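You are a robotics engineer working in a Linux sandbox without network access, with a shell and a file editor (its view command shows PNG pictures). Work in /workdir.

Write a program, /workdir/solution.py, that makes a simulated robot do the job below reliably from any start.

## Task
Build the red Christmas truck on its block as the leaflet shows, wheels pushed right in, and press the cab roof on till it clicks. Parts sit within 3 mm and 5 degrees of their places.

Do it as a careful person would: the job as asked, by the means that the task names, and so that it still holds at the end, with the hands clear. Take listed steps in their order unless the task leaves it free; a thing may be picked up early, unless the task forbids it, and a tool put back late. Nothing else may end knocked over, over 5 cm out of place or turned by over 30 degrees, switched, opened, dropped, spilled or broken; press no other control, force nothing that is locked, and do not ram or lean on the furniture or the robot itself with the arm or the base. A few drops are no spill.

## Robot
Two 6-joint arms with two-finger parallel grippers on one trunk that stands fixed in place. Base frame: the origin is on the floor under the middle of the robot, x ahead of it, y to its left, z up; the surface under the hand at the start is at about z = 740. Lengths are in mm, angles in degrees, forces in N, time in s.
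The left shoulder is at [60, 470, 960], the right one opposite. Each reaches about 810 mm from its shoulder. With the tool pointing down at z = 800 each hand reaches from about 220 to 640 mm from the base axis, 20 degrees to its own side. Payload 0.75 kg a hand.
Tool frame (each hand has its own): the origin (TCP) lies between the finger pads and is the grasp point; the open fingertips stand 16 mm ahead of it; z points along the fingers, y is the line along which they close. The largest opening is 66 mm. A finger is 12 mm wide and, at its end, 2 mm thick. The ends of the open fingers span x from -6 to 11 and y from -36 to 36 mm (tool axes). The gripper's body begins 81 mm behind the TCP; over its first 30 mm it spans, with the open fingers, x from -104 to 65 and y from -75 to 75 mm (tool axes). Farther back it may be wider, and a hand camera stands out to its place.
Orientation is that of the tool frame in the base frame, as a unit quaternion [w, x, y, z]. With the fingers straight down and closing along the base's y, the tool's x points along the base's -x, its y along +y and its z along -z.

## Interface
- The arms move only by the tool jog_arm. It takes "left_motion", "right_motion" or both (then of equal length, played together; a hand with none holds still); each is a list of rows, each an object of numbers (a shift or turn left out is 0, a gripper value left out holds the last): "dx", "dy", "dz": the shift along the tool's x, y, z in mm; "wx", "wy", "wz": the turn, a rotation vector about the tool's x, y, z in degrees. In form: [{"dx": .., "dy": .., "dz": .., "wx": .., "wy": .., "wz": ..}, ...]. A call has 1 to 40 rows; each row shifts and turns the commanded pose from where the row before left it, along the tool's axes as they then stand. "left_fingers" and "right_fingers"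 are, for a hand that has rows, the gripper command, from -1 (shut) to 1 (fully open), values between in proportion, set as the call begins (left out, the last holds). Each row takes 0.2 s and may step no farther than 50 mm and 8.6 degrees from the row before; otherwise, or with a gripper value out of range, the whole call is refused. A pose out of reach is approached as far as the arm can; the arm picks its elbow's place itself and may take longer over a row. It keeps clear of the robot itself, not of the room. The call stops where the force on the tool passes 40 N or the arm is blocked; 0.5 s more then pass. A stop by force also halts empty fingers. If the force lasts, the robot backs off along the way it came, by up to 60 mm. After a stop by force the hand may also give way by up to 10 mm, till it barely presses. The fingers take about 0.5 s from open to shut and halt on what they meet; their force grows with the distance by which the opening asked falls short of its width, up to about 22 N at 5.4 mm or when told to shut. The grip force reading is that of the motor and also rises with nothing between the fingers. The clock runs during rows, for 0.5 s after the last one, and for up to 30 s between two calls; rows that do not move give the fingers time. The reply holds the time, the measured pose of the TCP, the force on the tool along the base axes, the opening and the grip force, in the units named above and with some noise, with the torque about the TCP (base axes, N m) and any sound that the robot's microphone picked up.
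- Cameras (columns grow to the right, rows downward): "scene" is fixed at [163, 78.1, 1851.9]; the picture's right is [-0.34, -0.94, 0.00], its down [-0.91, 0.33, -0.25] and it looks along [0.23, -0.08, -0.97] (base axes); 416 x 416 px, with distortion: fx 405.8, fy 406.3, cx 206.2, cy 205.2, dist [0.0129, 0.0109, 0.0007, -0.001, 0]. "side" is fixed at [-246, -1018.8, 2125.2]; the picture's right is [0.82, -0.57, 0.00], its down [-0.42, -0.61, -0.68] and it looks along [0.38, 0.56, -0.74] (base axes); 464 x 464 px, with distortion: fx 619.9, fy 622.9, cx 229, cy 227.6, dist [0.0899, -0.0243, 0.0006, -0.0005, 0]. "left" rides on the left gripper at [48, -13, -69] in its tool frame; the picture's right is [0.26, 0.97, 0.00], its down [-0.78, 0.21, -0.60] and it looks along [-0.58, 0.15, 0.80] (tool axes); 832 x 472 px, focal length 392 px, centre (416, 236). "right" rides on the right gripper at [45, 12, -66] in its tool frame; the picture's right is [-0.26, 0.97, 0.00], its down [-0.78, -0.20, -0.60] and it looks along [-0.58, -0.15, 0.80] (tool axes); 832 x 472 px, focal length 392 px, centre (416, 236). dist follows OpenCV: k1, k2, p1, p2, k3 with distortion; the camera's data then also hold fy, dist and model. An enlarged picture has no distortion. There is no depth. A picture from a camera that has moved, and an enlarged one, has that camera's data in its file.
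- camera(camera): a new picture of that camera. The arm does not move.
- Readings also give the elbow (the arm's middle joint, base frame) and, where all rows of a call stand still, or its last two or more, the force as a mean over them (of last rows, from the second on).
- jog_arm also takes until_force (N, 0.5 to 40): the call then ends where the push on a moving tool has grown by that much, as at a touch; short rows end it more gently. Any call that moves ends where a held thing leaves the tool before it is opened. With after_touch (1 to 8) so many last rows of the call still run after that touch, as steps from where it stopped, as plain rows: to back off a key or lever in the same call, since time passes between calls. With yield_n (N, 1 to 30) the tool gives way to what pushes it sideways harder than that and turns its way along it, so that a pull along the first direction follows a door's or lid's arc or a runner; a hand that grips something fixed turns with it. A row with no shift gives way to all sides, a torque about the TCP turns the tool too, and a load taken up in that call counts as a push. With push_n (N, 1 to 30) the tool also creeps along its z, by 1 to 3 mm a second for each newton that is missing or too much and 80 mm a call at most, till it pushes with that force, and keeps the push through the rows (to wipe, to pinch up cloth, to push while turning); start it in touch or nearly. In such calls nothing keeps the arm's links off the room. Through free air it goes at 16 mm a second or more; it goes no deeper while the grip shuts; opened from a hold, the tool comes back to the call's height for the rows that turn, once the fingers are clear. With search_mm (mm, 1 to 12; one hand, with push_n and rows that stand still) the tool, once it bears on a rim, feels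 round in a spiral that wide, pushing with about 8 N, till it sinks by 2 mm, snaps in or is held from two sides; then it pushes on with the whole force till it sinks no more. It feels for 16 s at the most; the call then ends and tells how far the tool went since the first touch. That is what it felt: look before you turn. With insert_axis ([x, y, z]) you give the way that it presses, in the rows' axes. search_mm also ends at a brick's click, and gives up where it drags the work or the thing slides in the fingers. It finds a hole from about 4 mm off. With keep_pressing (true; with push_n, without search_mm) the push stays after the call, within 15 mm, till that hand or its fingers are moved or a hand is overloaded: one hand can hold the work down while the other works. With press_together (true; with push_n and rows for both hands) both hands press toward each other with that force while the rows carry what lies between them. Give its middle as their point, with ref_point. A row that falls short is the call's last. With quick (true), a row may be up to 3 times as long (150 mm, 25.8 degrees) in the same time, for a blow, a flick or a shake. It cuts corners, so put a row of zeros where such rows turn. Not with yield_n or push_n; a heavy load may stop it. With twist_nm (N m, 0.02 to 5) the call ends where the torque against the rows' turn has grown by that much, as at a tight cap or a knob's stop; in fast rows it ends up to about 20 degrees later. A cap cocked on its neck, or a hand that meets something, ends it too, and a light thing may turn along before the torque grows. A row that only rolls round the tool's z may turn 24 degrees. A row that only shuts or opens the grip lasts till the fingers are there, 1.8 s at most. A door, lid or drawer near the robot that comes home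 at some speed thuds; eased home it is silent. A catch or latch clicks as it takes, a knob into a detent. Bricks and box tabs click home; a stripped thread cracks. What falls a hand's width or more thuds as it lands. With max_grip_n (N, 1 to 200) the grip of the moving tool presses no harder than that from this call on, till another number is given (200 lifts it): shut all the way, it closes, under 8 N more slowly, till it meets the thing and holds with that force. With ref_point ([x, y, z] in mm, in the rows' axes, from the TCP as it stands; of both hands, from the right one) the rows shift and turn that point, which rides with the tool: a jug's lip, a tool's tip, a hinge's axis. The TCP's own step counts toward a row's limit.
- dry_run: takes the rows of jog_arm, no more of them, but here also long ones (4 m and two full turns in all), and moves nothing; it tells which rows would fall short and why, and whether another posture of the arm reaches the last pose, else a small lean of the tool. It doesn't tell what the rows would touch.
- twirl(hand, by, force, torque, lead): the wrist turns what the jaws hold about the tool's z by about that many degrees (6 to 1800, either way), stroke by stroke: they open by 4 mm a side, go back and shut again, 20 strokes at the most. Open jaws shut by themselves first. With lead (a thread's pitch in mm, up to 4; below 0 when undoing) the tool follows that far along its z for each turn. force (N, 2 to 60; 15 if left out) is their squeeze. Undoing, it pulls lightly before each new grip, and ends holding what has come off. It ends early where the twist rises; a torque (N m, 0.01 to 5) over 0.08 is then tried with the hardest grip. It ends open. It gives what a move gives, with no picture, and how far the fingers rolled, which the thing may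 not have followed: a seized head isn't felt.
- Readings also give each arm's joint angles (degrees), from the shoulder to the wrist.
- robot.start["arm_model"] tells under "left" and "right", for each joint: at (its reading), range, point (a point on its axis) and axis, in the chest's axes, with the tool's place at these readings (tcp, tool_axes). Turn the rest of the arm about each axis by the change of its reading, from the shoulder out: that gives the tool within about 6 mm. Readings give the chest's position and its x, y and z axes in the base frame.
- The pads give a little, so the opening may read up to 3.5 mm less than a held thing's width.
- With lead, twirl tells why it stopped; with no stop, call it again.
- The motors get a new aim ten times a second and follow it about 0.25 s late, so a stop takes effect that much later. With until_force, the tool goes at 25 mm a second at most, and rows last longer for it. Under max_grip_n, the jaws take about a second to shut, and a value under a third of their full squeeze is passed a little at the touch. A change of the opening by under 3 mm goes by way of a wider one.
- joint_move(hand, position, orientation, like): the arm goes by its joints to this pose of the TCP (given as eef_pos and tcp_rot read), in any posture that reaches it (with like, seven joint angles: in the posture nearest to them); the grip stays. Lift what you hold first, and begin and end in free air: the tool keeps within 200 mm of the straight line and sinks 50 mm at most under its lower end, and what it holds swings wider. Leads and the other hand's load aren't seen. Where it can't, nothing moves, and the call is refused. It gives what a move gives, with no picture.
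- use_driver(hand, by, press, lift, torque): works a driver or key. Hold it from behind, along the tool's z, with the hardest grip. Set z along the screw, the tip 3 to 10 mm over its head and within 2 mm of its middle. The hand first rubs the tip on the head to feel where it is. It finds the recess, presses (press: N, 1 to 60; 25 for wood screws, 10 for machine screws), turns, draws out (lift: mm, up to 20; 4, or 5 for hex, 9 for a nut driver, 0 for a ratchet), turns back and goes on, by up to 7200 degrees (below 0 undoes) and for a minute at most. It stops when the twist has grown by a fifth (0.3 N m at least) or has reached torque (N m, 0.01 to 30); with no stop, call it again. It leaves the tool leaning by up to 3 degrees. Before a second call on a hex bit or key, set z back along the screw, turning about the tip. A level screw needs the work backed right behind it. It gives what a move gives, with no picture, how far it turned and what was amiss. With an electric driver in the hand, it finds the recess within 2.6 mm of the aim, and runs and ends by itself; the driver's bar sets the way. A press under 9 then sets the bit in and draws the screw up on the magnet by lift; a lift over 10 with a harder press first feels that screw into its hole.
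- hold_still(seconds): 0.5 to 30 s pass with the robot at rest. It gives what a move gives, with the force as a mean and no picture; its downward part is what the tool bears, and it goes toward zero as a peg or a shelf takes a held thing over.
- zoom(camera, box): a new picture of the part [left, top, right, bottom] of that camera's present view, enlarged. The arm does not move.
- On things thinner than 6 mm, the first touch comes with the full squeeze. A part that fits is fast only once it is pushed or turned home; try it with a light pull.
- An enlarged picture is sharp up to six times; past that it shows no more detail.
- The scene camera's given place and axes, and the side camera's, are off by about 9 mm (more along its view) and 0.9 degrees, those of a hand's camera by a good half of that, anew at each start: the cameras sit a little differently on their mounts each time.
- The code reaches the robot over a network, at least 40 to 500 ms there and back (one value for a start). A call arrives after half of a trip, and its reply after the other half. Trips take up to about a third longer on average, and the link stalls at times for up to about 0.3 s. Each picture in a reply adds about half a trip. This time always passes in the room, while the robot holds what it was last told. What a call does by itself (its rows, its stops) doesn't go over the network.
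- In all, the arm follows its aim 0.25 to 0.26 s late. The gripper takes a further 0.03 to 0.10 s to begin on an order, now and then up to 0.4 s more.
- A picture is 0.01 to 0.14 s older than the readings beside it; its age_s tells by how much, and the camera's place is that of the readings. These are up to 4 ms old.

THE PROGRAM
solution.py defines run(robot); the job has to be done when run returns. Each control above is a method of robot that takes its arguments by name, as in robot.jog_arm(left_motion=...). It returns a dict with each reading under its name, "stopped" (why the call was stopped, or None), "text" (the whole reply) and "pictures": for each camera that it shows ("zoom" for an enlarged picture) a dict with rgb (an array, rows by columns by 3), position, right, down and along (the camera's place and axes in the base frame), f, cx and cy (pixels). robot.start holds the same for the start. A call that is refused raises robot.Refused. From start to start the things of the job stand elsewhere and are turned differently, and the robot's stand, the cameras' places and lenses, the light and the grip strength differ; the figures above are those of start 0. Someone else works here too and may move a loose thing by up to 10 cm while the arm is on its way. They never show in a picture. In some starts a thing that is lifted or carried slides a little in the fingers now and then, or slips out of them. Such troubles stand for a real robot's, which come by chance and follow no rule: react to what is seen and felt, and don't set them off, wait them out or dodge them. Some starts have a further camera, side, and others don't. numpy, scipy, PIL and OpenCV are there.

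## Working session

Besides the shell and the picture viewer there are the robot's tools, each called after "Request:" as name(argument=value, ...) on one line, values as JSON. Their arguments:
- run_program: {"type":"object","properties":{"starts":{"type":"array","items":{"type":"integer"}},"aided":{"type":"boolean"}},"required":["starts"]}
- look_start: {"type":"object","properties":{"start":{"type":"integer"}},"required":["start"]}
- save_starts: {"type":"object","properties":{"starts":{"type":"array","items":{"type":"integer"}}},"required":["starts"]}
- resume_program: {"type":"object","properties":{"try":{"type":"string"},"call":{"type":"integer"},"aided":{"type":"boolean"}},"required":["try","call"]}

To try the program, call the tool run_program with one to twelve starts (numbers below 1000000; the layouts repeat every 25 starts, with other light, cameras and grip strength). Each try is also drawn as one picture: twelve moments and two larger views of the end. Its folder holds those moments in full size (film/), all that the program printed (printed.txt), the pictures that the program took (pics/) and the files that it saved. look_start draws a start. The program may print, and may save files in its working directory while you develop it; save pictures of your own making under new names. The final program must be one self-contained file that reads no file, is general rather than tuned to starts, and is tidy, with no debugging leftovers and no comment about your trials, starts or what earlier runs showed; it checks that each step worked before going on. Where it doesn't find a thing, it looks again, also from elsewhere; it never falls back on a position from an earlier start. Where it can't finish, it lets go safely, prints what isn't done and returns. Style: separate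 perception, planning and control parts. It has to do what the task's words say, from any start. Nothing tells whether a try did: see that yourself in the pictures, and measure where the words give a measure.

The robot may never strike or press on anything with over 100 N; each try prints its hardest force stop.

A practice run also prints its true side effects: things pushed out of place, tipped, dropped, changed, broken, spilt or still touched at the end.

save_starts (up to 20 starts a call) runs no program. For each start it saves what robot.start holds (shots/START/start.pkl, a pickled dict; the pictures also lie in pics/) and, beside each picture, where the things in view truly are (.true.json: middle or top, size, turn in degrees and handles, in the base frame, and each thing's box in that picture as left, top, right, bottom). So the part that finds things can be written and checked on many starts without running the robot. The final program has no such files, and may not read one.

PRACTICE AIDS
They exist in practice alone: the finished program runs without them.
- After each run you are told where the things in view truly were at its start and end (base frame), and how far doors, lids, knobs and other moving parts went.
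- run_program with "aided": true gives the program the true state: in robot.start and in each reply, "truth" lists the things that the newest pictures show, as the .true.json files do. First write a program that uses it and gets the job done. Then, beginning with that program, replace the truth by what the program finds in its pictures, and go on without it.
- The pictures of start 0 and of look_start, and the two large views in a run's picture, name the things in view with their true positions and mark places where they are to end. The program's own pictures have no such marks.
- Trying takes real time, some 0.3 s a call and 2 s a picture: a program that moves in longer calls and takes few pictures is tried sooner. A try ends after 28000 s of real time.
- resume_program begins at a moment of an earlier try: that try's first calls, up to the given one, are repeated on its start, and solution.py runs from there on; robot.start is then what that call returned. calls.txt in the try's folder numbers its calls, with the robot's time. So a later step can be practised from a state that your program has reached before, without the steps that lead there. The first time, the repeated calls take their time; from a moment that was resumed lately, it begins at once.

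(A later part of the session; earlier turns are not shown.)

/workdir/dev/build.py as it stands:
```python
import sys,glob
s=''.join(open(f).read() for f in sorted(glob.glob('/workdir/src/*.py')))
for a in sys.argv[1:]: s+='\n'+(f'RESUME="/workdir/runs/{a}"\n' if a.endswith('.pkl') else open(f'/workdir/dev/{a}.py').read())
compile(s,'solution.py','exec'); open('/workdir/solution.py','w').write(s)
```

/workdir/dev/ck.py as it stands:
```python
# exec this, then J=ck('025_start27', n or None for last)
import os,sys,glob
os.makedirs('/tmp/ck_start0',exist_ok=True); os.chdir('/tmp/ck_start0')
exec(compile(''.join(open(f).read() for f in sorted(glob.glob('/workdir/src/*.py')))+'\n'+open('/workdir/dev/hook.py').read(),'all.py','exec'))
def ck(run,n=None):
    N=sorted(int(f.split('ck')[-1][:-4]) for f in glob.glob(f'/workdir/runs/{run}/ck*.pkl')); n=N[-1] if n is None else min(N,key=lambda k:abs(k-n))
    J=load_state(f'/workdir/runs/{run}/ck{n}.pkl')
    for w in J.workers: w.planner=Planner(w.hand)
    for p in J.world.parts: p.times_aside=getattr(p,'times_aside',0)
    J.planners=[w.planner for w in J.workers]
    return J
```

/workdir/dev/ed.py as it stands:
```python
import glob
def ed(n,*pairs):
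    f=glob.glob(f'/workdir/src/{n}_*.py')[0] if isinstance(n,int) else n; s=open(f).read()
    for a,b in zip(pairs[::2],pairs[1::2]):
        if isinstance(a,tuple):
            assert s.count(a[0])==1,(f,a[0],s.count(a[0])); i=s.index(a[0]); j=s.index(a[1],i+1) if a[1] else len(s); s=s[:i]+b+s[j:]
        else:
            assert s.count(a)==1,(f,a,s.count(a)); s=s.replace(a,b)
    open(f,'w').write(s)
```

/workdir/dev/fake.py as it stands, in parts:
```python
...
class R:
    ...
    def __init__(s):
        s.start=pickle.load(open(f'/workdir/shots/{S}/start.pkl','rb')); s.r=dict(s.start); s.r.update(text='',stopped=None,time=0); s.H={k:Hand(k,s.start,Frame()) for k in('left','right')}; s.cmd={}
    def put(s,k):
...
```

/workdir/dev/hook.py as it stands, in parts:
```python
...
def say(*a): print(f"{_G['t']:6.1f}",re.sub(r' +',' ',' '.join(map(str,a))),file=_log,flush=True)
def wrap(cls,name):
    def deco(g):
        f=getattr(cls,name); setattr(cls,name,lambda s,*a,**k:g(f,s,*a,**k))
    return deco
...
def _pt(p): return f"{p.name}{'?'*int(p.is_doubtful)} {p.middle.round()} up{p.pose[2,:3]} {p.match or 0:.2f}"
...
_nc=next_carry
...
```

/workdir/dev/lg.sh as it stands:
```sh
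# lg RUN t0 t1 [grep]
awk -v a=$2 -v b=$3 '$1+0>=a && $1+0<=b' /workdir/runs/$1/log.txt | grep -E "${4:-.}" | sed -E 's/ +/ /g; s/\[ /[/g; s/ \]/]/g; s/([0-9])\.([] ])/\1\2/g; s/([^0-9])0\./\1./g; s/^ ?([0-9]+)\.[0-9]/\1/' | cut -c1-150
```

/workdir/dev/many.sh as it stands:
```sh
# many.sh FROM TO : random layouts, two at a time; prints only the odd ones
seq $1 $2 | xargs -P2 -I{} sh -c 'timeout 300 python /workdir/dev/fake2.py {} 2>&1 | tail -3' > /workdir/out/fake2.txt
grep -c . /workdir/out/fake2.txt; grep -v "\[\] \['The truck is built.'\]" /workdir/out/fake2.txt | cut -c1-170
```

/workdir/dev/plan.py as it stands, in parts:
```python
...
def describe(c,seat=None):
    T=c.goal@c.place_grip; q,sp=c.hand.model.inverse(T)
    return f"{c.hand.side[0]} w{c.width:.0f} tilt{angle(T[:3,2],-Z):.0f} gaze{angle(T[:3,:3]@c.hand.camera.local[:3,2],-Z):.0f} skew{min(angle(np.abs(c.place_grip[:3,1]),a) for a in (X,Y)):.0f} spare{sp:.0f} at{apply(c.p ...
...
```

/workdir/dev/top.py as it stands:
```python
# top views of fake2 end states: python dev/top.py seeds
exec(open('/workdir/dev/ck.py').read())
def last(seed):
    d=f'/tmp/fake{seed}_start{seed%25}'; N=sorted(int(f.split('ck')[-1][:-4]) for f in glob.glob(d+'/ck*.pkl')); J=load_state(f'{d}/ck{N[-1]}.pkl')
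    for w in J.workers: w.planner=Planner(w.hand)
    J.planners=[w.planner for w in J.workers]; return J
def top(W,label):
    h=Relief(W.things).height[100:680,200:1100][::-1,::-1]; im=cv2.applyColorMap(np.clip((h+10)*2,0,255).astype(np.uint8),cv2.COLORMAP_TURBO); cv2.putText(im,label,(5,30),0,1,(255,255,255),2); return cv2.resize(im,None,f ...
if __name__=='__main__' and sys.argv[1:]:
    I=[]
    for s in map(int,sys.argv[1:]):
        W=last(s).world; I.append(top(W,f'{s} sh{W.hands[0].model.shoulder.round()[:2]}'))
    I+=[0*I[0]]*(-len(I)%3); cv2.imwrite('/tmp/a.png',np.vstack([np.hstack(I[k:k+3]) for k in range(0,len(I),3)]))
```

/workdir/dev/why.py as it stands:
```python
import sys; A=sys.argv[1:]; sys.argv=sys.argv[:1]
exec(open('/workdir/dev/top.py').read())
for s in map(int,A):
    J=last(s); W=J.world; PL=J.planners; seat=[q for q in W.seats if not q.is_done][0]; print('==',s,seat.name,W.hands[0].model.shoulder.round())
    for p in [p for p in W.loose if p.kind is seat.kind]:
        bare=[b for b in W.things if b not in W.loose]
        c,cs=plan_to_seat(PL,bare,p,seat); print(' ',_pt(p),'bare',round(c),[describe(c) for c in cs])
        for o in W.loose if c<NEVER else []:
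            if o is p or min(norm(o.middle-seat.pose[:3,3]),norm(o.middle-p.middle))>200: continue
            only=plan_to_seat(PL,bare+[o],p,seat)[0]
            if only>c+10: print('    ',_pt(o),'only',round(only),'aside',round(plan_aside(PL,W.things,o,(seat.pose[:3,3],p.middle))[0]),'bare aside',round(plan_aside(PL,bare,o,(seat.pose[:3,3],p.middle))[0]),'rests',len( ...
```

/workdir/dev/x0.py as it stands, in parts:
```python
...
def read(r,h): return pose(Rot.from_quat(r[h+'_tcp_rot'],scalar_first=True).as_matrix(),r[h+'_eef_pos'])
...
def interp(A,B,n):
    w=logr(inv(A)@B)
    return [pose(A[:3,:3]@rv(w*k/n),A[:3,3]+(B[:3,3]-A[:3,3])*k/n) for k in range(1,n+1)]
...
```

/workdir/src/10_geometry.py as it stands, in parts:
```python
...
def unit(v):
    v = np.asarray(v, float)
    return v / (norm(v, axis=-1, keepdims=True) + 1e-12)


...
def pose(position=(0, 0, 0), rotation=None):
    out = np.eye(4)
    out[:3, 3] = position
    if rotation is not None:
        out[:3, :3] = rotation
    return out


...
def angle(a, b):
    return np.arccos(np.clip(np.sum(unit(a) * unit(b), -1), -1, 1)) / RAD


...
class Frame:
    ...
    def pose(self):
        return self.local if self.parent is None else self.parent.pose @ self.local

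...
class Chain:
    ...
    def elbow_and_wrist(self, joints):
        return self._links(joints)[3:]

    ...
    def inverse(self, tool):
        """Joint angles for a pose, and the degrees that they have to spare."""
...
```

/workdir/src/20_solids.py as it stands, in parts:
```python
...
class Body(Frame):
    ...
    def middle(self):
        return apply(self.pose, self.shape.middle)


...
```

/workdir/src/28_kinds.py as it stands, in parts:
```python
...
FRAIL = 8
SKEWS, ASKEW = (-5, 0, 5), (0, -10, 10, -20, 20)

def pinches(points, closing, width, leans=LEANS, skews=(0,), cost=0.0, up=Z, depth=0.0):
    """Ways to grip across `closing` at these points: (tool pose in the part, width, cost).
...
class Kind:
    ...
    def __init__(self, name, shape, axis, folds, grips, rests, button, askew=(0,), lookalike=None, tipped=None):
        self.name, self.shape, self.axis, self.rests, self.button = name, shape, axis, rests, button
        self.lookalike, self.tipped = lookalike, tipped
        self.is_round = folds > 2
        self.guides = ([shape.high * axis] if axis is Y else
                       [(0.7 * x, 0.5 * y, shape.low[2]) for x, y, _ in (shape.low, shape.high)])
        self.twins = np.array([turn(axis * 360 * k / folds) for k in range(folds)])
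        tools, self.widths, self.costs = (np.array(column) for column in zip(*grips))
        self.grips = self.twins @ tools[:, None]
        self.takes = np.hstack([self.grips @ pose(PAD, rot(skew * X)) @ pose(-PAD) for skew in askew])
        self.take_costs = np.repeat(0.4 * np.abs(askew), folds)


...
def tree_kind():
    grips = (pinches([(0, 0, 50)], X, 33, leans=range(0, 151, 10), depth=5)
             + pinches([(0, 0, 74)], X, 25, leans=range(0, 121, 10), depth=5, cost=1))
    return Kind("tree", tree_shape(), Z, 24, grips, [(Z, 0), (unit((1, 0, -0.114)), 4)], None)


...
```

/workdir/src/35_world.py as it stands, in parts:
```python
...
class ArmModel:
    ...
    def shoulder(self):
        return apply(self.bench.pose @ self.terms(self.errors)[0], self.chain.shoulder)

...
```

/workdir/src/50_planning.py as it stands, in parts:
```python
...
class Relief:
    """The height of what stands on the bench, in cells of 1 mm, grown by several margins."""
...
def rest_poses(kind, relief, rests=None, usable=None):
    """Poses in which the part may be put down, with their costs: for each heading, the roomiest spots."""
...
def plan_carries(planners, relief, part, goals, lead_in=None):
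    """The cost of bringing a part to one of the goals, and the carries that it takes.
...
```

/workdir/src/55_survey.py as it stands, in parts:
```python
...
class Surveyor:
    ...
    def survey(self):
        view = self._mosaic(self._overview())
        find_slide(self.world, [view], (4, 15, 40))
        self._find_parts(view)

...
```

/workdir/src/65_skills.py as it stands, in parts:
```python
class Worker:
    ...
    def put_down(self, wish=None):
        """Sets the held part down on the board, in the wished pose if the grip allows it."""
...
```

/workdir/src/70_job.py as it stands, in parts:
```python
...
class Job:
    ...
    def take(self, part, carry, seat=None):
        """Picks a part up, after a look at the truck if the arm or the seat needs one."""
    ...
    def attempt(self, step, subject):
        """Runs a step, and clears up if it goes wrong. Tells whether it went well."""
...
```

View /tmp/a.png

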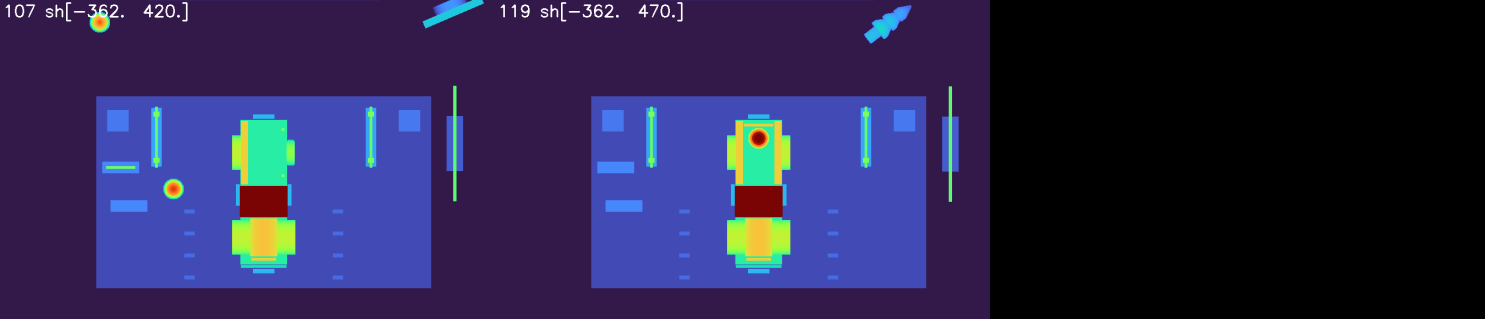

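```bash
cd /workdir && python - <<'EOF'
exec(open('/workdir/dev/ed.py').read())
ed(28,'''(0, -10, 10, -20, 20)''','''(0, -10, 10, -20, 20, -32, 32)''',
'''np.repeat(0.4 * np.abs(askew), folds)''','''np.repeat(np.interp(np.abs(askew), (0, 20, 32), (0, 8, 40)), folds)''',
'''leans=range(0, 121, 10), depth=5, cost=1))''','''leans=range(0, 121, 10), depth=5, cost=1)
             + pinches([(0, 0, 11)], X, 21.6, leans=range(70, 151, 10), depth=3, cost=2 * FRAIL))''')
EOF
cat > dev/mess.py <<'EOF'
# practice only: topples parts before the build
MESS={125:[(CAB,(1,0,.85))],126:[(ROOF,(0,3,-1)),(BED_SIDE,(0,1,.6)),(BED_SIDE,(0,1,.6))],130:[(CAB,(0,1,0)),(GRILLE,(1,0,0)),(TAILGATE,(-1,0,0)),(HOOD,(1,0,0))],
      137:[(ROOF,(0,3,-1)),(BED_SIDE,(0,1,.6)),(TAILGATE,(1,0,0))],148:[(CAB,(1,0,.85)),(ROOF,(0,3,-1))]}
@wrap(Job,'get_ready')
def _(f,s):
    f(s); W=s.world
    for kind,up in MESS.get(int(os.getcwd().split('start')[-1]),[]):
        def step():
            p=[p for p in W.loose if p.kind is kind and p.pose[2,2]>.95][0]; R=Relief([b for b in W.things if b is not p])
            for u in (unit(up),unit(np.array(up)+.25*Z),unit(np.array(up)+Z*(kind in (GRILLE,TAILGATE)))):
                c,cs=plan_carries(s.planners,R,p,[(T,k+8*(abs(T[1,3])<120)) for T,k in rest_poses(kind,R,[(u,0)])])
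                if len(cs)==1: break
            say('MESS',kind.name,u.round(2),round(c),[describe(c) for c in cs])
            if cs: s.take(p,cs[0]).put_down(cs[0].goal)
        s.attempt(step,'the mess'); s.survey()
EOF
python dev/build.py hook truthsurvey mess; sed -i 's#shots/{S}/#shots/{S%25}/#' dev/fake.py; for s in 125 126 130 137 148; do timeout 25 python dev/fake.py $s >/dev/null 2>&1; grep -E "MESS|CRASH" /tmp/fake_start$s/log.txt | cut -c1-170; done
```

```text
  11.8 MESS cab [0.8 0. 0.7] 6 ['r w56 tilt50 gaze51 skew0 spare45 at[ 0. 0. 55.]']
 933.5 CRASH Traceback (most recent call last):
  11.8 MESS roof [ 0. 0.9 -0.3] 1000 []
  11.8 MESS bed side [0. 0.9 0.5] 15 ['l w14 tilt59 gaze47 skew5 spare18 at[38. 0. 26.]']
  81.3 MESS bed side [0. 0.9 0.5] 14 ['r w14 tilt55 gaze50 skew5 spare27 at[-38. 0. 26.]']
  12.2 MESS cab [0. 1. 0.] 4 ['r w56 tilt30 gaze66 skew0 spare28 at[ 0. 0. 55.]']
  59.8 MESS grille [1. 0. 0.] 16 ['l w46 tilt45 gaze81 skew0 spare34 at[ 4. 0. 39.]']
 103.4 MESS tailgate [-1. 0. 0.2] 10 ['l w54 tilt36 gaze72 skew0 spare26 at[ 0. 0. 38.]']
 151.9 MESS hood [1. 0. 0.] 7 ['l w50 tilt50 gaze86 skew0 spare24 at[28. -0. 19.]']
  11.6 MESS roof [ 0. 0.9 -0.3] 13 ['r w57 tilt63 gaze99 skew0 spare26 at[0. 0. 8.]']
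  60.0 MESS bed side [0. 0.9 0.5] 11 ['l w14 tilt59 gaze57 skew0 spare14 at[38. 0. 26.]']
 110.2 MESS tailgate [0.7 0. 0.7] 4 ['l w54 tilt35 gaze9 skew0 spare22 at[ 0. 0. 38.]']
  12.2 MESS cab [0.8 0. 0.7] 6 ['r w56 tilt50 gaze50 skew0 spare34 at[ 0. 0. 55.]']
  70.0 MESS roof [ 0. 0.9 -0.3] 47 ['r w57 tilt63 gaze29 skew0 spare26 at[ 0. 25. 8.]']
```

```bash
cd /workdir && grep -A30 CRASH /tmp/fake_start125/log.txt | tail -4 | cut -c1-150; python dev/build.py hook mess
```

```text
 ~^^^^^^^^
 File "/workdir/solution.py", line 2946, in move_something
 self.locate(seat.kind)
 ~~~~~~~~~~~^^^^^^^^^^^
```

Request:
run_program(starts=[125,126,130,137,148], aided=true)

```text
start 125: the program ran to its end; ended at 1857 s after 802 calls; force stops 0; side effects: none; picture: runs/034_start125/film.png
truly, at the start (base frame, mm): truck wheel middle [290.0, 74.0, 771.0], turned 180.0 degrees; truck wheel middle [370.0, 74.0, 771.0], turned 180.0 degrees; bed side middle [481.0, 68.0, 766.0], turned -96.0 degrees; stake rail middle [622.0, 99.0, 762.0], turned 89.0 degrees; little fir tree middle [599.0, 335.0, 757.0], turned 8.0 degrees; truck wheel middle [320.0, -162.0, 771.0], turned 119.0 degrees; truck wheel middle [400.0, -183.0, 771.0], turned 72.0 degrees; bed side middle [500.0, -180.0, 766.0], turned 0.0 degrees; stake rail middle [587.0, -235.0, 771.0], turned 79.0 degrees; little fir tree middle [697.0, -340.0, 757.0], turned -92.0 degrees; truck hood middle [298.0, 225.0, 768.0], turned 115.0 degrees; truck cab middle [393.0, -313.0, 789.0], turned 57.0 degrees; radiator grille middle [400.0, 195.0, 773.0], turned 0.0 degrees; tailgate middle [470.0, 210.0, 773.0], turned 0.0 degrees; cab roof middle [260.0, -338.0, 756.0], turned -79.0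 degrees; truck chassis middle [422.0, -50.0, 781.0], turned 0.0 degrees
truly, at the end (base frame, mm): truck wheel middle [499.0, -13.0, 775.0], turned 179.0 degrees; truck wheel middle [345.0, -9.0, 775.0], turned 179.0 degrees; bed side middle [496.0, -95.0, 802.0], turned -2.0 degrees; stake rail middle [496.0, -87.0, 827.0], turned -2.0 degrees; little fir tree middle [523.0, -53.0, 826.0], turned -163.0 degrees; truck wheel middle [342.0, -86.0, 775.0], turned -1.0 degrees; truck wheel middle [496.0, -91.0, 775.0], turned -3.0 degrees; bed side middle [499.0, -9.0, 802.0], turned 178.0 degrees; stake rail middle [499.0, -17.0, 827.0], turned -2.0 degrees; little fir tree middle [471.0, -51.0, 826.0], turned 21.0 degrees; truck hood middle [344.0, -47.0, 804.0], turned -2.0 degrees; truck cab middle [409.0, -49.0, 825.0], turned 178.0 degrees; radiator grille middle [304.0, -46.0, 797.0], turned -2.0 degrees; tailgate middle [547.0, -54.0, 797.0], turned -2.0 degrees; cab roof middle [409.0, -49.0, 864.0], turned 179.0 degrees; red napkin middle [376.0, 425.0, 756.0], its own corners [[355.0, 524.0, 741.0], [283.0, 417.0, 745.0], [344.0, 330.0, 769.0], [477.0, 463.0, 741.0]], 35% lying open
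At the cab: the right arm was stopped: stopped in row 6 (right hand): the held thing left the tool; the commanded pose is now the measured one.
At the rear tree: the tree is no longer where it was.
At the rear tree: the tree is no longer where it was.
At the rear tree: the tree is no longer where it was.
At the rear tree: the tree is no longer where it was.
At the rear tree: the tree is no longer where it was.
The truck is built.

start 126: the program ran to its end; ended at 1040 s after 459 calls; force stops 12, the hardest at 55 N; side effects: none; picture: runs/034_start126/film.png
truly, at the start (base frame, mm): truck wheel middle [312.0, 100.0, 771.0], turned 89.0 degrees; truck wheel middle [427.0, 83.0, 771.0], turned 114.0 degrees; bed side middle [546.0, 68.0, 766.0], turned -58.0 degrees; stake rail middle [525.0, 145.0, 775.0], turned 0.0 degrees; little fir tree middle [642.0, 243.0, 790.0], turned 95.0 degrees; truck wheel middle [290.0, -174.0, 771.0], turned 0.0 degrees; truck wheel middle [397.0, -195.0, 771.0], turned 116.0 degrees; bed side middle [500.0, -180.0, 766.0], turned 0.0 degrees; stake rail middle [597.0, -372.0, 762.0], turned 167.0 degrees; little fir tree middle [469.0, -296.0, 799.0], turned -169.0 degrees; truck hood middle [294.0, 203.0, 768.0], turned -164.0 degrees; truck cab middle [380.0, -290.0, 789.0], turned 0.0 degrees; radiator grille middle [400.0, 195.0, 773.0], turned 0.0 degrees; tailgate middle [470.0, 210.0, 773.0], turned 0.0 degrees; cab roof middle [290.0, -335.0, 756.0], turned -91.0 degrees; truck chassis middle [422.0, -50.0, 781.0], turned 0.0 degrees
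truly, at the end (base frame, mm): truck wheel middle [343.0, -12.0, 775.0], turned 179.0 degrees; truck wheel middle [497.0, -12.0, 775.0], turned -179.0 degrees; bed side middle [363.0, 129.0, 764.0], turned -18.0 degrees; stake rail middle [525.0, 145.0, 775.0], turned 0.0 degrees; little fir tree middle [642.0, 243.0, 790.0], turned 95.0 degrees; truck wheel middle [496.0, -89.0, 775.0], turned -1.0 degrees; truck wheel middle [342.0, -89.0, 775.0], turned 0.0 degrees; bed side middle [321.0, -238.0, 764.0], turned 14.0 degrees; stake rail middle [597.0, -372.0, 762.0], turned 167.0 degrees; little fir tree middle [488.0, -301.0, 799.0], turned 162.0 degrees; truck hood middle [343.0, -50.0, 804.0], turned -1.0 degrees; truck cab middle [408.0, -50.0, 825.0], turned 0.0 degrees; radiator grille middle [303.0, -50.0, 797.0], turned 0.0 degrees; tailgate middle [470.0, 210.0, 773.0], turned 0.0 degrees; cab roof middle [408.0, -50.0, 864.0], turned 179.0 degrees; red napkin middle [376.0, 425.0, 756.0], its own corners [[355.0, 524.0, 741.0], [283.0, 417.0, 745.0], [344.0, 330.0, 769.0], [477.0, 463.0, 741.0]], 35% lying open
fter the stop); the commanded pose is now the measured one.
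At the left bed side: the right arm was stopped: stopped in row 10 (right hand): the force on the tool passed its limit at 48 N (the readings are from after the stop); the commanded pose is now the measured one.
At the left bed side: the right arm was stopped: stopped in row 11 (right hand): the force on the tool passed its limit at 40 N (the readings are from after the stop); the commanded pose is now the measured one.
At the left bed side: the right arm was stopped: stopped in row 11 (right hand): the force on the tool passed its limit at 40 N (the readings are from after the stop); the commanded pose is now the measured one.
At the left bed side: the right arm was stopped: stopped in row 11 (right hand): the force on the tool passed its limit at 42 N (the readings are from after the stop); the commanded pose is now the measured one.
At the left bed side: the right arm was stopped: stopped in row 11 (right hand): the force on the tool passed its limit at 40 N (the readings are from after the stop); the commanded pose is now the measured one.
At the left bed side: the right arm was stopped: stopped in row 7 (right hand): the force on the tool passed its limit at 43 N (the readings are from after the stop); the commanded pose is now the measured one.
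At the left bed side: the right arm was stopped: stopped in row 10 (right hand): the force on the tool passed its limit at 42 N (the readings are from after the stop); the commanded pose is now the measured one.
At the left bed side: the right arm was stopped: stopped in row 11 (right hand): the force on the tool passed its limit at 49 N (the readings are from after the stop); the commanded pose is now the measured one.
At the left bed side: the right arm was stopped: stopped in row 11 (right hand): the force on the tool passed its limit at 46 N (the readings are from after the stop); the commanded pose is now the measured one.
At the left bed side: the right arm was stopped: stopped in row 11 (right hand): the force on the tool passed its limit at 41 N (the readings are from after the stop); the commanded pose is now the measured one.
At the left bed side: the right arm was stopped: stopped in row 11 (right hand): the force on the tool passed its limit at 40 N (the readings are from after the stop); the commanded pose is now the measured one.
Not done: left bed side, right bed side, tailgate, rear tree, front tree, left stake rail, right stake rail.

start 130: the program ran to its end; ended at 1640 s after 750 calls; force stops 0; side effects: none; picture: runs/034_start130/film.png
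truly, at the start (base frame, mm): truck wheel middle [297.0, 186.0, 771.0], turned -129.0 degrees; truck wheel middle [469.0, 185.0, 771.0], turned -76.0 degrees; bed side middle [567.0, 173.0, 766.0], turned 3.0 degrees; stake rail middle [525.0, 295.0, 775.0], turned 0.0 degrees; little fir tree middle [555.0, 238.0, 799.0], turned 70.0 degrees; truck wheel middle [290.0, -24.0, 771.0], turned 0.0 degrees; truck wheel middle [348.0, -24.0, 771.0], turned -87.0 degrees; bed side middle [500.0, -30.0, 766.0], turned 0.0 degrees; stake rail middle [480.0, -109.0, 771.0], turned -53.0 degrees; little fir tree middle [387.0, -194.0, 799.0], turned 165.0 degrees; truck hood middle [315.0, 322.0, 768.0], turned -27.0 degrees; truck cab middle [381.0, -97.0, 789.0], turned -79.0 degrees; radiator grille middle [400.0, 345.0, 773.0], turned 0.0 degrees; tailgate middle [470.0, 360.0, 773.0], turned 0.0 degrees; cab roof middle [290.0, -140.0, 756.0], turned 0.0 degrees; truck chassis middle [422.0, 100.0, 781.0], turned 0.0 degrees
truly, at the end (base frame, mm): truck wheel middle [345.0, 141.0, 775.0], turned 178.0 degrees; truck wheel middle [498.0, 135.0, 775.0], turned 178.0 degrees; bed side middle [499.0, 140.0, 802.0], turned 178.0 degrees; stake rail middle [498.0, 132.0, 827.0], turned 178.0 degrees; little fir tree middle [523.0, 96.0, 826.0], turned 104.0 degrees; truck wheel middle [496.0, 58.0, 775.0], turned -2.0 degrees; truck wheel middle [342.0, 64.0, 775.0], turned -2.0 degrees; bed side middle [496.0, 54.0, 802.0], turned -2.0 degrees; stake rail middle [496.0, 62.0, 827.0], turned -2.0 degrees; little fir tree middle [471.0, 98.0, 826.0], turned 117.0 degrees; truck hood middle [343.0, 102.0, 804.0], turned 178.0 degrees; truck cab middle [408.0, 100.0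, 825.0], turned -2.0 degrees; radiator grille middle [303.0, 104.0, 797.0], turned -2.0 degrees; tailgate middle [547.0, 95.0, 797.0], turned -2.0 degrees; cab roof middle [408.0, 100.0, 864.0], turned -2.0 degrees; cross panel middle [397.0, -715.0, 804.0], turned -90.0 degrees
The truck is built.

start 137: the program ran to its end; ended at 2044 s after 994 calls; force stops 0; side effects: none; picture: runs/034_start137/film.png
truly, at the start (base frame, mm): truck wheel middle [268.0, 175.0, 771.0], turned -15.0 degrees; truck wheel middle [431.0, 178.0, 771.0], turned 20.0 degrees; bed side middle [521.0, 166.0, 766.0], turned -124.0 degrees; stake rail middle [606.0, 100.0, 762.0], turned -91.0 degrees; little fir tree middle [520.0, 346.0, 799.0], turned -83.0 degrees; truck wheel middle [238.0, -70.0, 762.0], turned -82.0 degrees; truck wheel middle [370.0, -74.0, 771.0], turned 0.0 degrees; bed side middle [474.0, -70.0, 766.0], turned 137.0 degrees; stake rail middle [578.0, -70.0, 771.0], turned 99.0 degrees; little fir tree middle [556.0, -247.0, 799.0], turned -10.0 degrees; truck hood middle [318.0, 302.0, 768.0], turned -44.0 degrees; truck cab middle [431.0, -233.0, 789.0], turned -55.0 degrees; radiator grille middle [400.0, 295.0, 773.0], turned 0.0 degrees; tailgate middle [470.0, 310.0, 773.0], turned 0.0 degrees; cab roof middle [290.0, -190.0, 756.0], turned 0.0 degrees; truck chassis middle [422.0, 50.0, 781.0], turned 0.0 degrees
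truly, at the end (base frame, mm): truck wheel middle [344.0, 89.0, 775.0], turned -179.0 degrees; truck wheel middle [498.0, 13.0, 775.0], turned 0.0 degrees; bed side middle [498.0, 94.0, 802.0], turned -180.0 degrees; stake rail middle [498.0, 86.0, 827.0], turned 0.0 degrees; little fir tree middle [472.0, 51.0, 826.0], turned -16.0 degrees; truck wheel middle [345.0, 12.0, 775.0], turned 0.0 degrees; truck wheel middle [498.0, 90.0, 775.0], turned 180.0 degrees; bed side middle [498.0, 8.0, 802.0], turned 0.0 degrees; stake rail middle [498.0, 16.0, 827.0], turned 0.0 degrees; little fir tree middle [524.0, 51.0, 826.0], turned 109.0 degrees; truck hood middle [345.0, 51.0, 804.0], turned 1.0 degrees; truck cab middle [409.0, 51.0, 825.0], turned 180.0 degrees; radiator grille middle [304.0, 51.0, 797.0], turned 0.0 degrees; tailgate middle [548.0, 51.0, 797.0], turned 180.0 degrees; cab roof middle [409.0, 51.0, 864.0], turned 0.0 degrees; cross panel middle [397.0, -765.0, 804.0], turned -90.0 degrees
At the rear left wheel: the left arm was stopped: stopped in row 9 (left hand): the held thing left the tool; the commanded pose is now the measured one.
At the left bed side: the left arm was stopped: stopped in row 9 (left hand): the held thing left the tool; the commanded pose is now the measured one.
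At the tailgate: the left arm was stopped: stopped in row 10 (left hand): the held thing left the tool; the commanded pose is now the measured one.
The truck is built.

start 148: the program ran to its end; ended at 1019 s after 617 calls; force stops 0; side effects: none; picture: runs/034_start148/film.png
truly, at the start (base frame, mm): truck wheel middle [290.0, 124.0, 771.0], turned -180.0 degrees; truck wheel middle [370.0, 124.0, 771.0], turned -180.0 degrees; bed side middle [486.0, 131.0, 766.0], turned 20.0 degrees; stake rail middle [525.0, 195.0, 775.0], turned 0.0 degrees; little fir tree middle [622.0, 271.0, 790.0], turned -11.0 degrees; truck wheel middle [297.0, -92.0, 771.0], turned -49.0 degrees; truck wheel middle [439.0, -89.0, 771.0], turned 113.0 degrees; bed side middle [546.0, -114.0, 766.0], turned -55.0 degrees; stake rail middle [525.0, -195.0, 775.0], turned 0.0 degrees; little fir tree middle [566.0, -300.0, 799.0], turned 19.0 degrees; truck hood middle [284.0, 244.0, 768.0], turned -95.0 degrees; truck cab middle [404.0, -269.0, 789.0], turned 33.0 degrees; radiator grille middle [400.0, 245.0, 773.0], turned 0.0 degrees; tailgate middle [470.0, 260.0, 773.0], turned 0.0 degrees; cab roof middle [258.0, -223.0, 756.0], turned 16.0 degrees; truck chassis middle [422.0, 0.0, 781.0], turned 0.0 degrees
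truly, at the end (base frame, mm): truck wheel middle [497.0, 39.0, 775.0], turned 180.0 degrees; truck wheel middle [343.0, 40.0, 775.0], turned -180.0 degrees; bed side middle [486.0, 132.0, 766.0], turned 20.0 degrees; stake rail middle [525.0, 195.0, 775.0], turned 0.0 degrees; little fir tree middle [622.0, 271.0, 790.0], turned -11.0 degrees; truck wheel middle [342.0, -37.0, 775.0], turned -1.0 degrees; truck wheel middle [496.0, -39.0, 775.0], turned 1.0 degrees; bed side middle [455.0, -260.0, 766.0], turned 30.0 degrees; stake rail middle [525.0, -195.0, 775.0], turned 0.0 degrees; little fir tree middle [566.0, -300.0, 799.0], turned 19.0 degrees; truck hood middle [343.0, 2.0, 804.0], turned 180.0 degrees; truck cab middle [408.0, 1.0, 825.0], turned -1.0 degrees; radiator grille middle [400.0, 245.0, 773.0], turned 0.0 degrees; tailgate middle [470.0, 260.0, 773.0], turned 0.0 degrees; cab roof middle [242.0, -221.0, 754.0], turned 1.0 degrees; cross panel middle [397.0, -815.0, 804.0], turned -90.0 degrees
At the cab: the right arm was stopped: stopped in row 16 (right hand): the held thing left the tool; the commanded pose is now the measured one.
At the cab: the right arm was stopped: stopped in row 8 (right hand): the held thing left the tool; the commanded pose is now the measured one.
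At the roof: no roof can be brought to its place.
At the roof: no roof can be brought to its place.
At the roof: no roof can be brought to its place.
At the roof: no roof can be brought to its place.
At the roof: no roof can be brought to its place.
At the roof: no roof can be brought to its place.
At the roof: no roof can be brought to its place.
At the roof: no roof can be brought to its place.
At the roof: no roof can be brought to its place.
At the roof: no roof can be brought to its place.
At the roof: no roof can be brought to its place.
At the roof: no roof can be brought to its place.
At the roof: no roof can be brought to its place.
At the roof: no roof can be brought to its place.
Not done: roof, grille, left bed side, right bed side, tailgate, rear tree, front tree, left stake rail, right stake rail.
```

```bash
cd /workdir; grep -nE "MESS|== left bed|TEXT|MISHAP" runs/034_start126/log.txt | sed -E 's/ +/ /g' | cut -c1-150 | sed -n 1,14p; head -2 runs/034_start126/printed.txt | cut -c1-200
```

```text
4: 11.9 MESS roof [ 0. 0.9 -0.3] 1000 []
7: 11.9 MESS bed side [0. 0.9 0.5] 11 ['r w14 tilt54 gaze55 skew5 spare37 at[ 0. 0. 30.]']
19: 81.7 MESS bed side [0. 0.9 0.5] 22 ['l w14 tilt57 gaze79 skew5 spare19 at[ 0. 0. 30.]']
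161: 645.0 TEXT ['heard: snap']
211: 793.0 == left bed side 7.0s bed side [-67. 171. 15.] cost 60 l w14 tilt50 gaze18 skew5 spare28 at[ 0. 0. 30.]
214: 827.1 TEXT ['stopped in row 1 (left hand): the held thing left the tool; the commanded pose is now the measured one']
215: 827.1 MISHAP the left arm was stopped: stopped in row 1 (left hand): the held thing left the tool; the commanded pose is now the measured one
217: 831.4 == left bed side 12.1s tree [ 44. -246. 51.] cost 0 r w33 tilt0 gaze36 skew0 spare37 at[ 0. 0. 45.]
226: 880.8 == left bed side 6.6s bed side [-104. -187. 15.] cost 48 r w14 tilt7 gaze42 skew5 spare36 at[ 0. 0. 30.]
227: 895.0 TEXT ['stopped in row 24 (right hand): the force on the tool passed its limit at 55 N (the readings are from after the stop); the commanded
228: 895.0 MISHAP the right arm was stopped: stopped in row 24 (right hand): the force on the tool passed its limit at 55 N (the readings are from aft
230: 898.3 == left bed side 6.3s bed side [-104. -187. 15.] cost 48 r w14 tilt7 gaze42 skew5 spare36 at[ 0. 0. 30.]
231: 907.3 TEXT ['stopped in row 10 (right hand): the force on the tool passed its limit at 48 N (the readings are from after the stop); the commanded
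232: 907.3 MISHAP the right arm was stopped: stopped in row 10 (right hand): the force on the tool passed its limit at 48 N (the readings are from aft
At the left bed side: the left arm was stopped: stopped in row 1 (left hand): the held thing left the tool; the commanded pose is now the measured one.
At the left bed side: the right arm was stopped: stopped in row 24 (right hand): the force on the tool passed its limit at 55 N (the readings are from after the stop); the commanded pose is now the me
```

```bash
cd /workdir && bash dev/lg.sh 034_start126 790 832; cat > /tmp/t.py <<'EOF'
exec(open('/workdir/dev/ck.py').read())
import pickle
R=pickle.load(open('/workdir/runs/034_start126/rec.pkl','rb'))
for r in R:
    if r['k']=='jog' and (880<r['t']<925 or 805<r['t']<828): print(round(r['t']),r['side'][0],r['q'].round(),np.round(r['want']),np.round(r['F']),r['T'][:3,3].round(),r['T'][:3,2].round(2),r['tag'][-4:-1])
J=ck('034_start126',440); W=J.world; seat=[q for q in W.seats if not q.is_done][0]; p,c,l=_nc(J.planners,W,seat)
T=p.pose@c.pick_grip; m=c.hand.model; q,sp=m.inverse(T); print(_pt(p),T.round(2),q.round(),sp,[x.round() for x in m.elbow_and_wrist(q)],m.shoulder.round(),angle(c.pick_grip[:3,1],Y))
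print([(b.name,b.middle.round()) for b in W.loose],W.divider.pose[:3,3].round())
EOF
python /tmp/t.py; ls runs/034_start126/film | head -20
```

```text
793 L100 inspect b.81 t.3 c.65/.4 
793 INSPECT L102 4s bed side [-104 -188 15] up[0 1 0] .78 -> bed side [-104 -187 15] up[0 1 -0] .83
793 == left bed side 7.0s bed side [-67 171 15] cost 60 l w14 tilt50 gaze18 skew5 spare28 at[0 0 30]
819 L103 pick b.80 t.2 c.00/.4 True .77/.6 [-.2 .1 -.8 .3 -0 .1]
821 L104 pick b.82 t.3 c.00/.4 True .74/.6 [-0 0 -0 -.1 -0 0]
827 TEXT ['stopped in row 1 (left hand): the held thing left the tool; the commanded pose is now the measured one']
827 MISHAP the left arm was stopped: stopped in row 1 (left hand): the held thing left the tool; the commanded pose is now the measured one
831 CK 403
831 == left bed side 12.1s tree [44 -246 51] cost 0 r w33 tilt0 gaze36 skew0 spare37 at[0 0 45]
809 r [-29.   3. 100.  -0.  76.  -3.] [-29.   3. 100.  -0.  76.  -3.] [-1.  1. -5.] [ -93. -570.  251.] [-0. -0. -1.] ['park', '_travel', 'travel']
819 l [-75.  62.  65.  44.  82. 139.] [-75.  62.  65.  44.  82. 139.] [-2. 10.  4.] [-108.  127.   52.] [ 0.6  0.5 -0.6] ['go', '_travel', 'travel']
822 l [-73.  62.  69.  46.  78. 139.] [-73.  62.  69.  46.  79. 138.] [1. 0. 0.] [-90. 145.  37.] [ 0.6  0.5 -0.6] ['take', 'pick', 'line']
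824 l [-71.  62.  70.  47.  76. 138.] [-71.  62.  71.  47.  76. 138.] [ 0. -3.  0.] [-78. 154.  30.] [ 0.6  0.5 -0.6] ['take', 'pick', 'line']
826 l [-71.  62.  71.  48.  76. 137.] [-71.  62.  71.  47.  76. 138.] [ 2. -9.  0.] [-78. 154.  32.] [ 0.6  0.5 -0.6] ['take', 'pick', 'grip']
827 l [-71.  62.  71.  48.  76. 137.] [-71.  62.  71.  48.  76. 137.] [ 1. -2. -1.] [-78. 152.  35.] [ 0.6  0.5 -0.6] ['take', 'pick', 'grip']
881 r [ 22.  40.  79.   0.  60. -71.] [ 22.  39.  79.  -0.  60. -71.] [-3. -1. -4.] [  60. -247.  100.] [-0.  0. -1.] ['let_go', 'back_away', 'line']
890 r [ 22.  38.  78.   0.  63. -71.] [ 22.  38.  78.   0.  63. -71.] [-3. -1. -5.] [  59. -247.  119.] [-0.  0. -1.] ['go', '_travel', 'travel']
895 r [ -1.  41. 119.  71.  71. -69.] [ -1.  41. 119.  71.  71. -69.] [ 6. -0.  3.] [ -86. -246.   83.] [-0.1  0.9 -0.4] ['go', '_travel', 'travel']
898 r [ -1.  32. 120.  70.  74. -62.] [ -1.  32. 120.  69.  74. -62.] [ 7.  1. -7.] [ -85. -245.  129.] [-0.1  0.9 -0.4] ['recover', 'back_away', 'line']
907 r [ -2.  41. 118.  72.  71. -75.] [ -2.  41. 118.  72.  71. -75.] [ 5. -2.  1.] [ -76. -250.   83.] [-0.1  0.9 -0.4] ['go', '_travel', 'travel']
911 r [ -8.  36. 117.  65.  75. -70.] [ -8.  36. 117.  65.  75. -70.] [-4.  2. -3.] [ -72. -284.  114.] [-0.1  0.9 -0.4] ['recover', 'back_away', 'line']
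920 r [ -2.  41. 119.  72.  70. -76.] [ -2.  41. 119.  72.  70. -76.] [ 7. -1.  1.] [ -79. -250.   81.] [-0.1  0.9 -0.4] ['go', '_travel', 'travel']
924 r [ -8.  35. 118.  65.  74. -70.] [ -8.  35. 118.  65.  75. -70.] [-1.  1. -7.] [ -74. -283.  112.] [-0.1  0.9 -0.4] ['recover', 'back_away', 'line']
bed side [-104. -187.   15.] up[ 0.  1. -0.] 0.83 [[  -1.    -0.1   -0.1  -95. ]
 [  -0.2    0.4    0.9 -211. ]
 [  -0.     0.9   -0.4   28. ]
 [   0.     0.     0.     1. ]] [  6.  51. 118.  81.  66. -80.] 30.620135819184632 [array([-127., -397.,  405.]), array([ -67., -391.,  111.])] [-362. -420.  211.] 25.000000000245752
[('tree', array([  62., -251.,   51.])), ('tree', array([217., 293.,  41.])), ('tailgate', array([ 45., 260.,  24.])), ('stake rail', array([100., 195.,  26.])), ('stake rail', array([ 172., -322.,   13.])), ('bed side', array([-67., 172.,  15.])), ('bed side', array([-104., -187.,   15.]))] [ -16. -350.   -9.]
00_0s.png
01_46s.png
02_74s.png
03_121s.png
04_178s.png
05_254s.png
06_322s.png
07_447s.png
08_625s.png
09_826s.png
10_920s.png
11_1040s.png
```

```bash
cd /workdir && python -c "
from PIL import Image
im=Image.open('runs/034_start126/film/10_920s.png'); print(im.size); im.thumbnail((900,900)); im.save('/tmp/a.png')"; grep -n "def elbow_and_wrist" -A8 src/*.py | cut -d- -f3-; grep -n "link_shape" -B3 -A8 src/35_world.py
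```

```text
(640, 400)
src/10_geometry.py:180:    def elbow_and_wrist(self, joints):
        return self._links(joints)[3:]

    def forward(self, joints):
        _, _, hand, _, wrist = self._links(joints)
        out = np.zeros(hand.shape[:-2] + (4, 4))
        out[..., :3, :3] = hand
        out[..., :3, 3] = wrist + self.hand * hand[..., 2]
        out[..., 3, 3] = 1

src/35_world.py:42:    def elbow_and_wrist(self, joints):
        base, _, offsets = self.terms(self.errors)
        return [apply(self.bench.pose @ base, point)
                for point in self.chain.elbow_and_wrist(joints + offsets)]

    @property
    def shoulder(self):
        return apply(self.bench.pose @ self.terms(self.errors)[0], self.chain.shoulder)

94-        self.camera = Frame(self.given_mount, self.tool)
95-        self.gripper = Body("gripper", gripper_shape(-13 * self.sign), parent=self.tool)
96-        self.fingers = [Body("finger", finger_shape(s, 0.6), parent=self.tool) for s in (1, -1)]
97:        self.links = [Body("link", link_shape(length, 50), parent=bench)
98-                      for length in (self.chain.upper, self.chain.fore)]
99-        self.bodies = [*self.fingers, self.gripper, *self.links]
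100-        self.joints = self.opening = self.held = None
101-        self.finger_pictures, self.mount_checks = [], 0
102-        self.take(start)
103-
104-    def remount(self, mount):
105-        """What the camera has seen so far stays, so the tool was elsewhere."""
```

View /tmp/a.png

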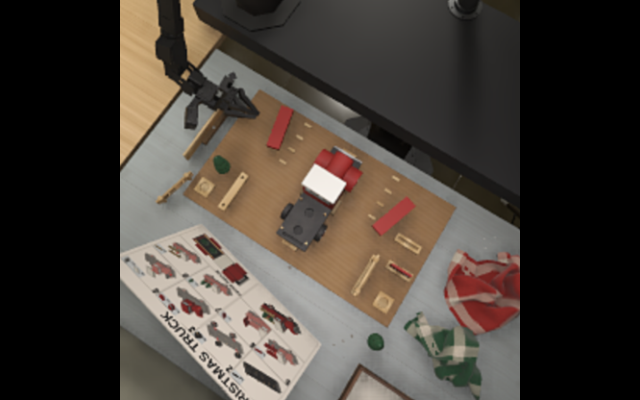

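```bash
cd /workdir && grep -E "roof" runs/034_start148/log.txt | sed -E 's/ +/ /g' | cut -c1-170 | head -7; grep -E "tree" runs/034_start125/log.txt | sed -E 's/ +/ /g' | cut -c1-170 | head -12; grep -B1 "MISHAP the tree" runs/034_start125/log.txt | grep pick | sed -E 's/ +/ /g'; echo; grep -E "== (roof|left bed|right bed|tailg)|MESS" runs/034_start137/log.txt | sed -E 's/ +/ /g' | cut -c1-130
```

```text
 82.4 MESS roof [ 0. 0.9 -0.3] 1000 []
 459.2 SURVEY L55 4s lost ['roof [-167. -221. 8.] up[-0. -0. 1.] 0.82'] new ['cab [ -94. -199. 40.] up[-0. -0. 1.] 0.75', 'roof [-183. -222. 7.] up[ 0. -0. 1.] 0.83'] lac
 644.8 == roof 0.6s None
 644.8 MISHAP no roof can be brought to its place
 669.0 INSPECT L80 4s roof [-183. -221. 6.] up[ 0.2 -0. 1. ] 0.85 -> roof [-183. -221. 6.] up[-0.2 0. 1. ] 0.84
 669.0 == roof 0.6s None
 669.0 MISHAP no roof can be brought to its place
1061.8 INSPECT L127 3s tree [ 272. -290. 8.] up[-0.9 -0.5 -0.1] 0.82 -> tree [ 272. -290. 8.] up[-0.9 -0.4 -0.1] 0.81
1081.0 INSPECT L131 3s tree [174. 385. 9.] up[-0.8 0.6 -0.1] 0.67 -> tree [174. 384. 9.] up[-1. 0.1 -0.1] 0.65
1081.0 == rear tree 0.7s tree [174. 384. 9.] cost 8 l w25 tilt70 gaze35 skew15 spare14 at[ 1. -5. 72.] short0/0
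1093.3 MISHAP the tree is no longer where it was
1101.9 SURVEY L134 1s lost [] new ['tree? [174. 384. 10.] up[-0.7 0.7 -0.1] 0.75'] lacks []
1116.9 INSPECT L138 2s tree [174. 385. 9.] up[-0.7 0.7 -0.1] 0.66 -> tree [173. 385. 9.] up[-0.5 0.9 -0.1] 0.68
1116.9 == rear tree 0.6s tree [173. 385. 9.] cost 8 l w25 tilt70 gaze35 skew15 spare13 at[ 1. -5. 72.] short0/0
1136.1 MISHAP the tree is no longer where it was
1144.6 SURVEY L142 1s lost [] new ['tree? [174. 384. 11.] up[-0.7 0.7 -0.1] 0.76'] lacks []
1159.7 INSPECT L146 3s tree [174. 385. 9.] up[-0.7 0.8 -0.1] 0.65 -> tree [173. 385. 9.] up[-0.5 0.9 -0.1] 0.67
1159.7 == rear tree 0.6s tree [173. 385. 9.] cost 8 l w25 tilt70 gaze35 skew15 spare13 at[ 1. -5. 72.] short0/0
1179.2 MISHAP the tree is no longer where it was
1093.3 L133 pick b0.63 t0.3 c0.00/0.5 False 0.36/1.6 [-0. -0. 0. 0. 0. 0.]
1136.1 L141 pick b0.66 t0.2 c0.00/0.4 False 0.39/1.6 [-0. 0. 0. -0. -0. 0.]
1179.2 L149 pick b0.64 t0.1 c0.00/0.4 False 0.41/1.6 [-0. 0. 0. 0. -0. 0.]
1221.7 L157 pick b0.67 t0.1 c0.00/0.4 False 0.41/1.6 [ 0. -0. 0. -0. 0. 0.]
1265.6 L165 pick b0.69 t0.2 c0.00/0.4 False 0.34/1.6 [-0. -0. 0. -0. -0. -0.]

 11.2 MESS roof [ 0. 0.9 -0.3] 12 ['r w57 tilt63 gaze99 skew0 spare23 at[0. 0. 8.]']
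 76.1 MESS bed side [0. 0.9 0.5] 9 ['r w14 tilt54 gaze52 skew5 spare32 at[ 0. 0. 30.]']
 125.8 MESS tailgate [0.7 0. 0.7] 4 ['l w54 tilt35 gaze9 skew0 spare35 at[ 0. 0. 38.]']
 783.6 == roof 0.7s roof [ -67. -186. 10.] cost 26 r w57 tilt7 gaze39 skew0 spare24 at[0. 0. 8.]
 813.3 == roof 0.6s roof [ 46. -253. 8.] cost 12 r w57 tilt1 gaze37 skew0 spare32 at[0. 0. 8.]
 839.1 == roof 0.6s roof [-113. -189. 8.] cost 30 r w57 tilt63 gaze29 skew0 spare30 at[0. 0. 8.]
 878.3 == roof 0.1s roof [ 14. -290. 7.] cost 4 r w57 tilt15 gaze22 skew0 spare18 at[0. 0. 8.] short0/0
1017.7 == left bed side 0.1s bed side [ -2. 163. 17.] cost 2 l w14 tilt0 gaze37 skew0 spare18 at[38. 0. 26.] short0/0
1043.7 == left bed side 0.1s bed side [ -1. 161. 17.] cost 2 l w14 tilt0 gaze37 skew0 spare18 at[38. 0. 26.] short0/0
1175.7 == right bed side 4.6s bed side [-107. -258. 15.] cost 58 l w14 tilt7 gaze43 skew5 spare22 at[ 0. 0. 30.]
1214.5 == right bed side 0.2s bed side [ 70. 123. 16.] cost 5 l w14 tilt21 gaze21 skew5 spare16 at[ 0. 0. 30.] short0/0
1283.8 == tailgate 2.0s tailgate [-70. 172. 4.] cost 32 l w54 tilt60 gaze26 skew0 spare28 at[ 4. 0. 39.]
1330.5 == tailgate 4.3s tailgate [-90. 138. 9.] cost 30 l w54 tilt0 gaze37 skew0 spare27 at[-4. 0. 39.]
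1370.5 == tailgate 2.0s tailgate [-107. 220. 4.] cost 25 l w54 tilt50 gaze17 skew0 spare21 at[-4. 0. 39.]
1406.8 == tailgate 0.1s tailgate [-107. 228. 22.] cost 5 l w6 tilt30 gaze7 skew5 spare13 at[ 0. 0. 39.] short0/0
```

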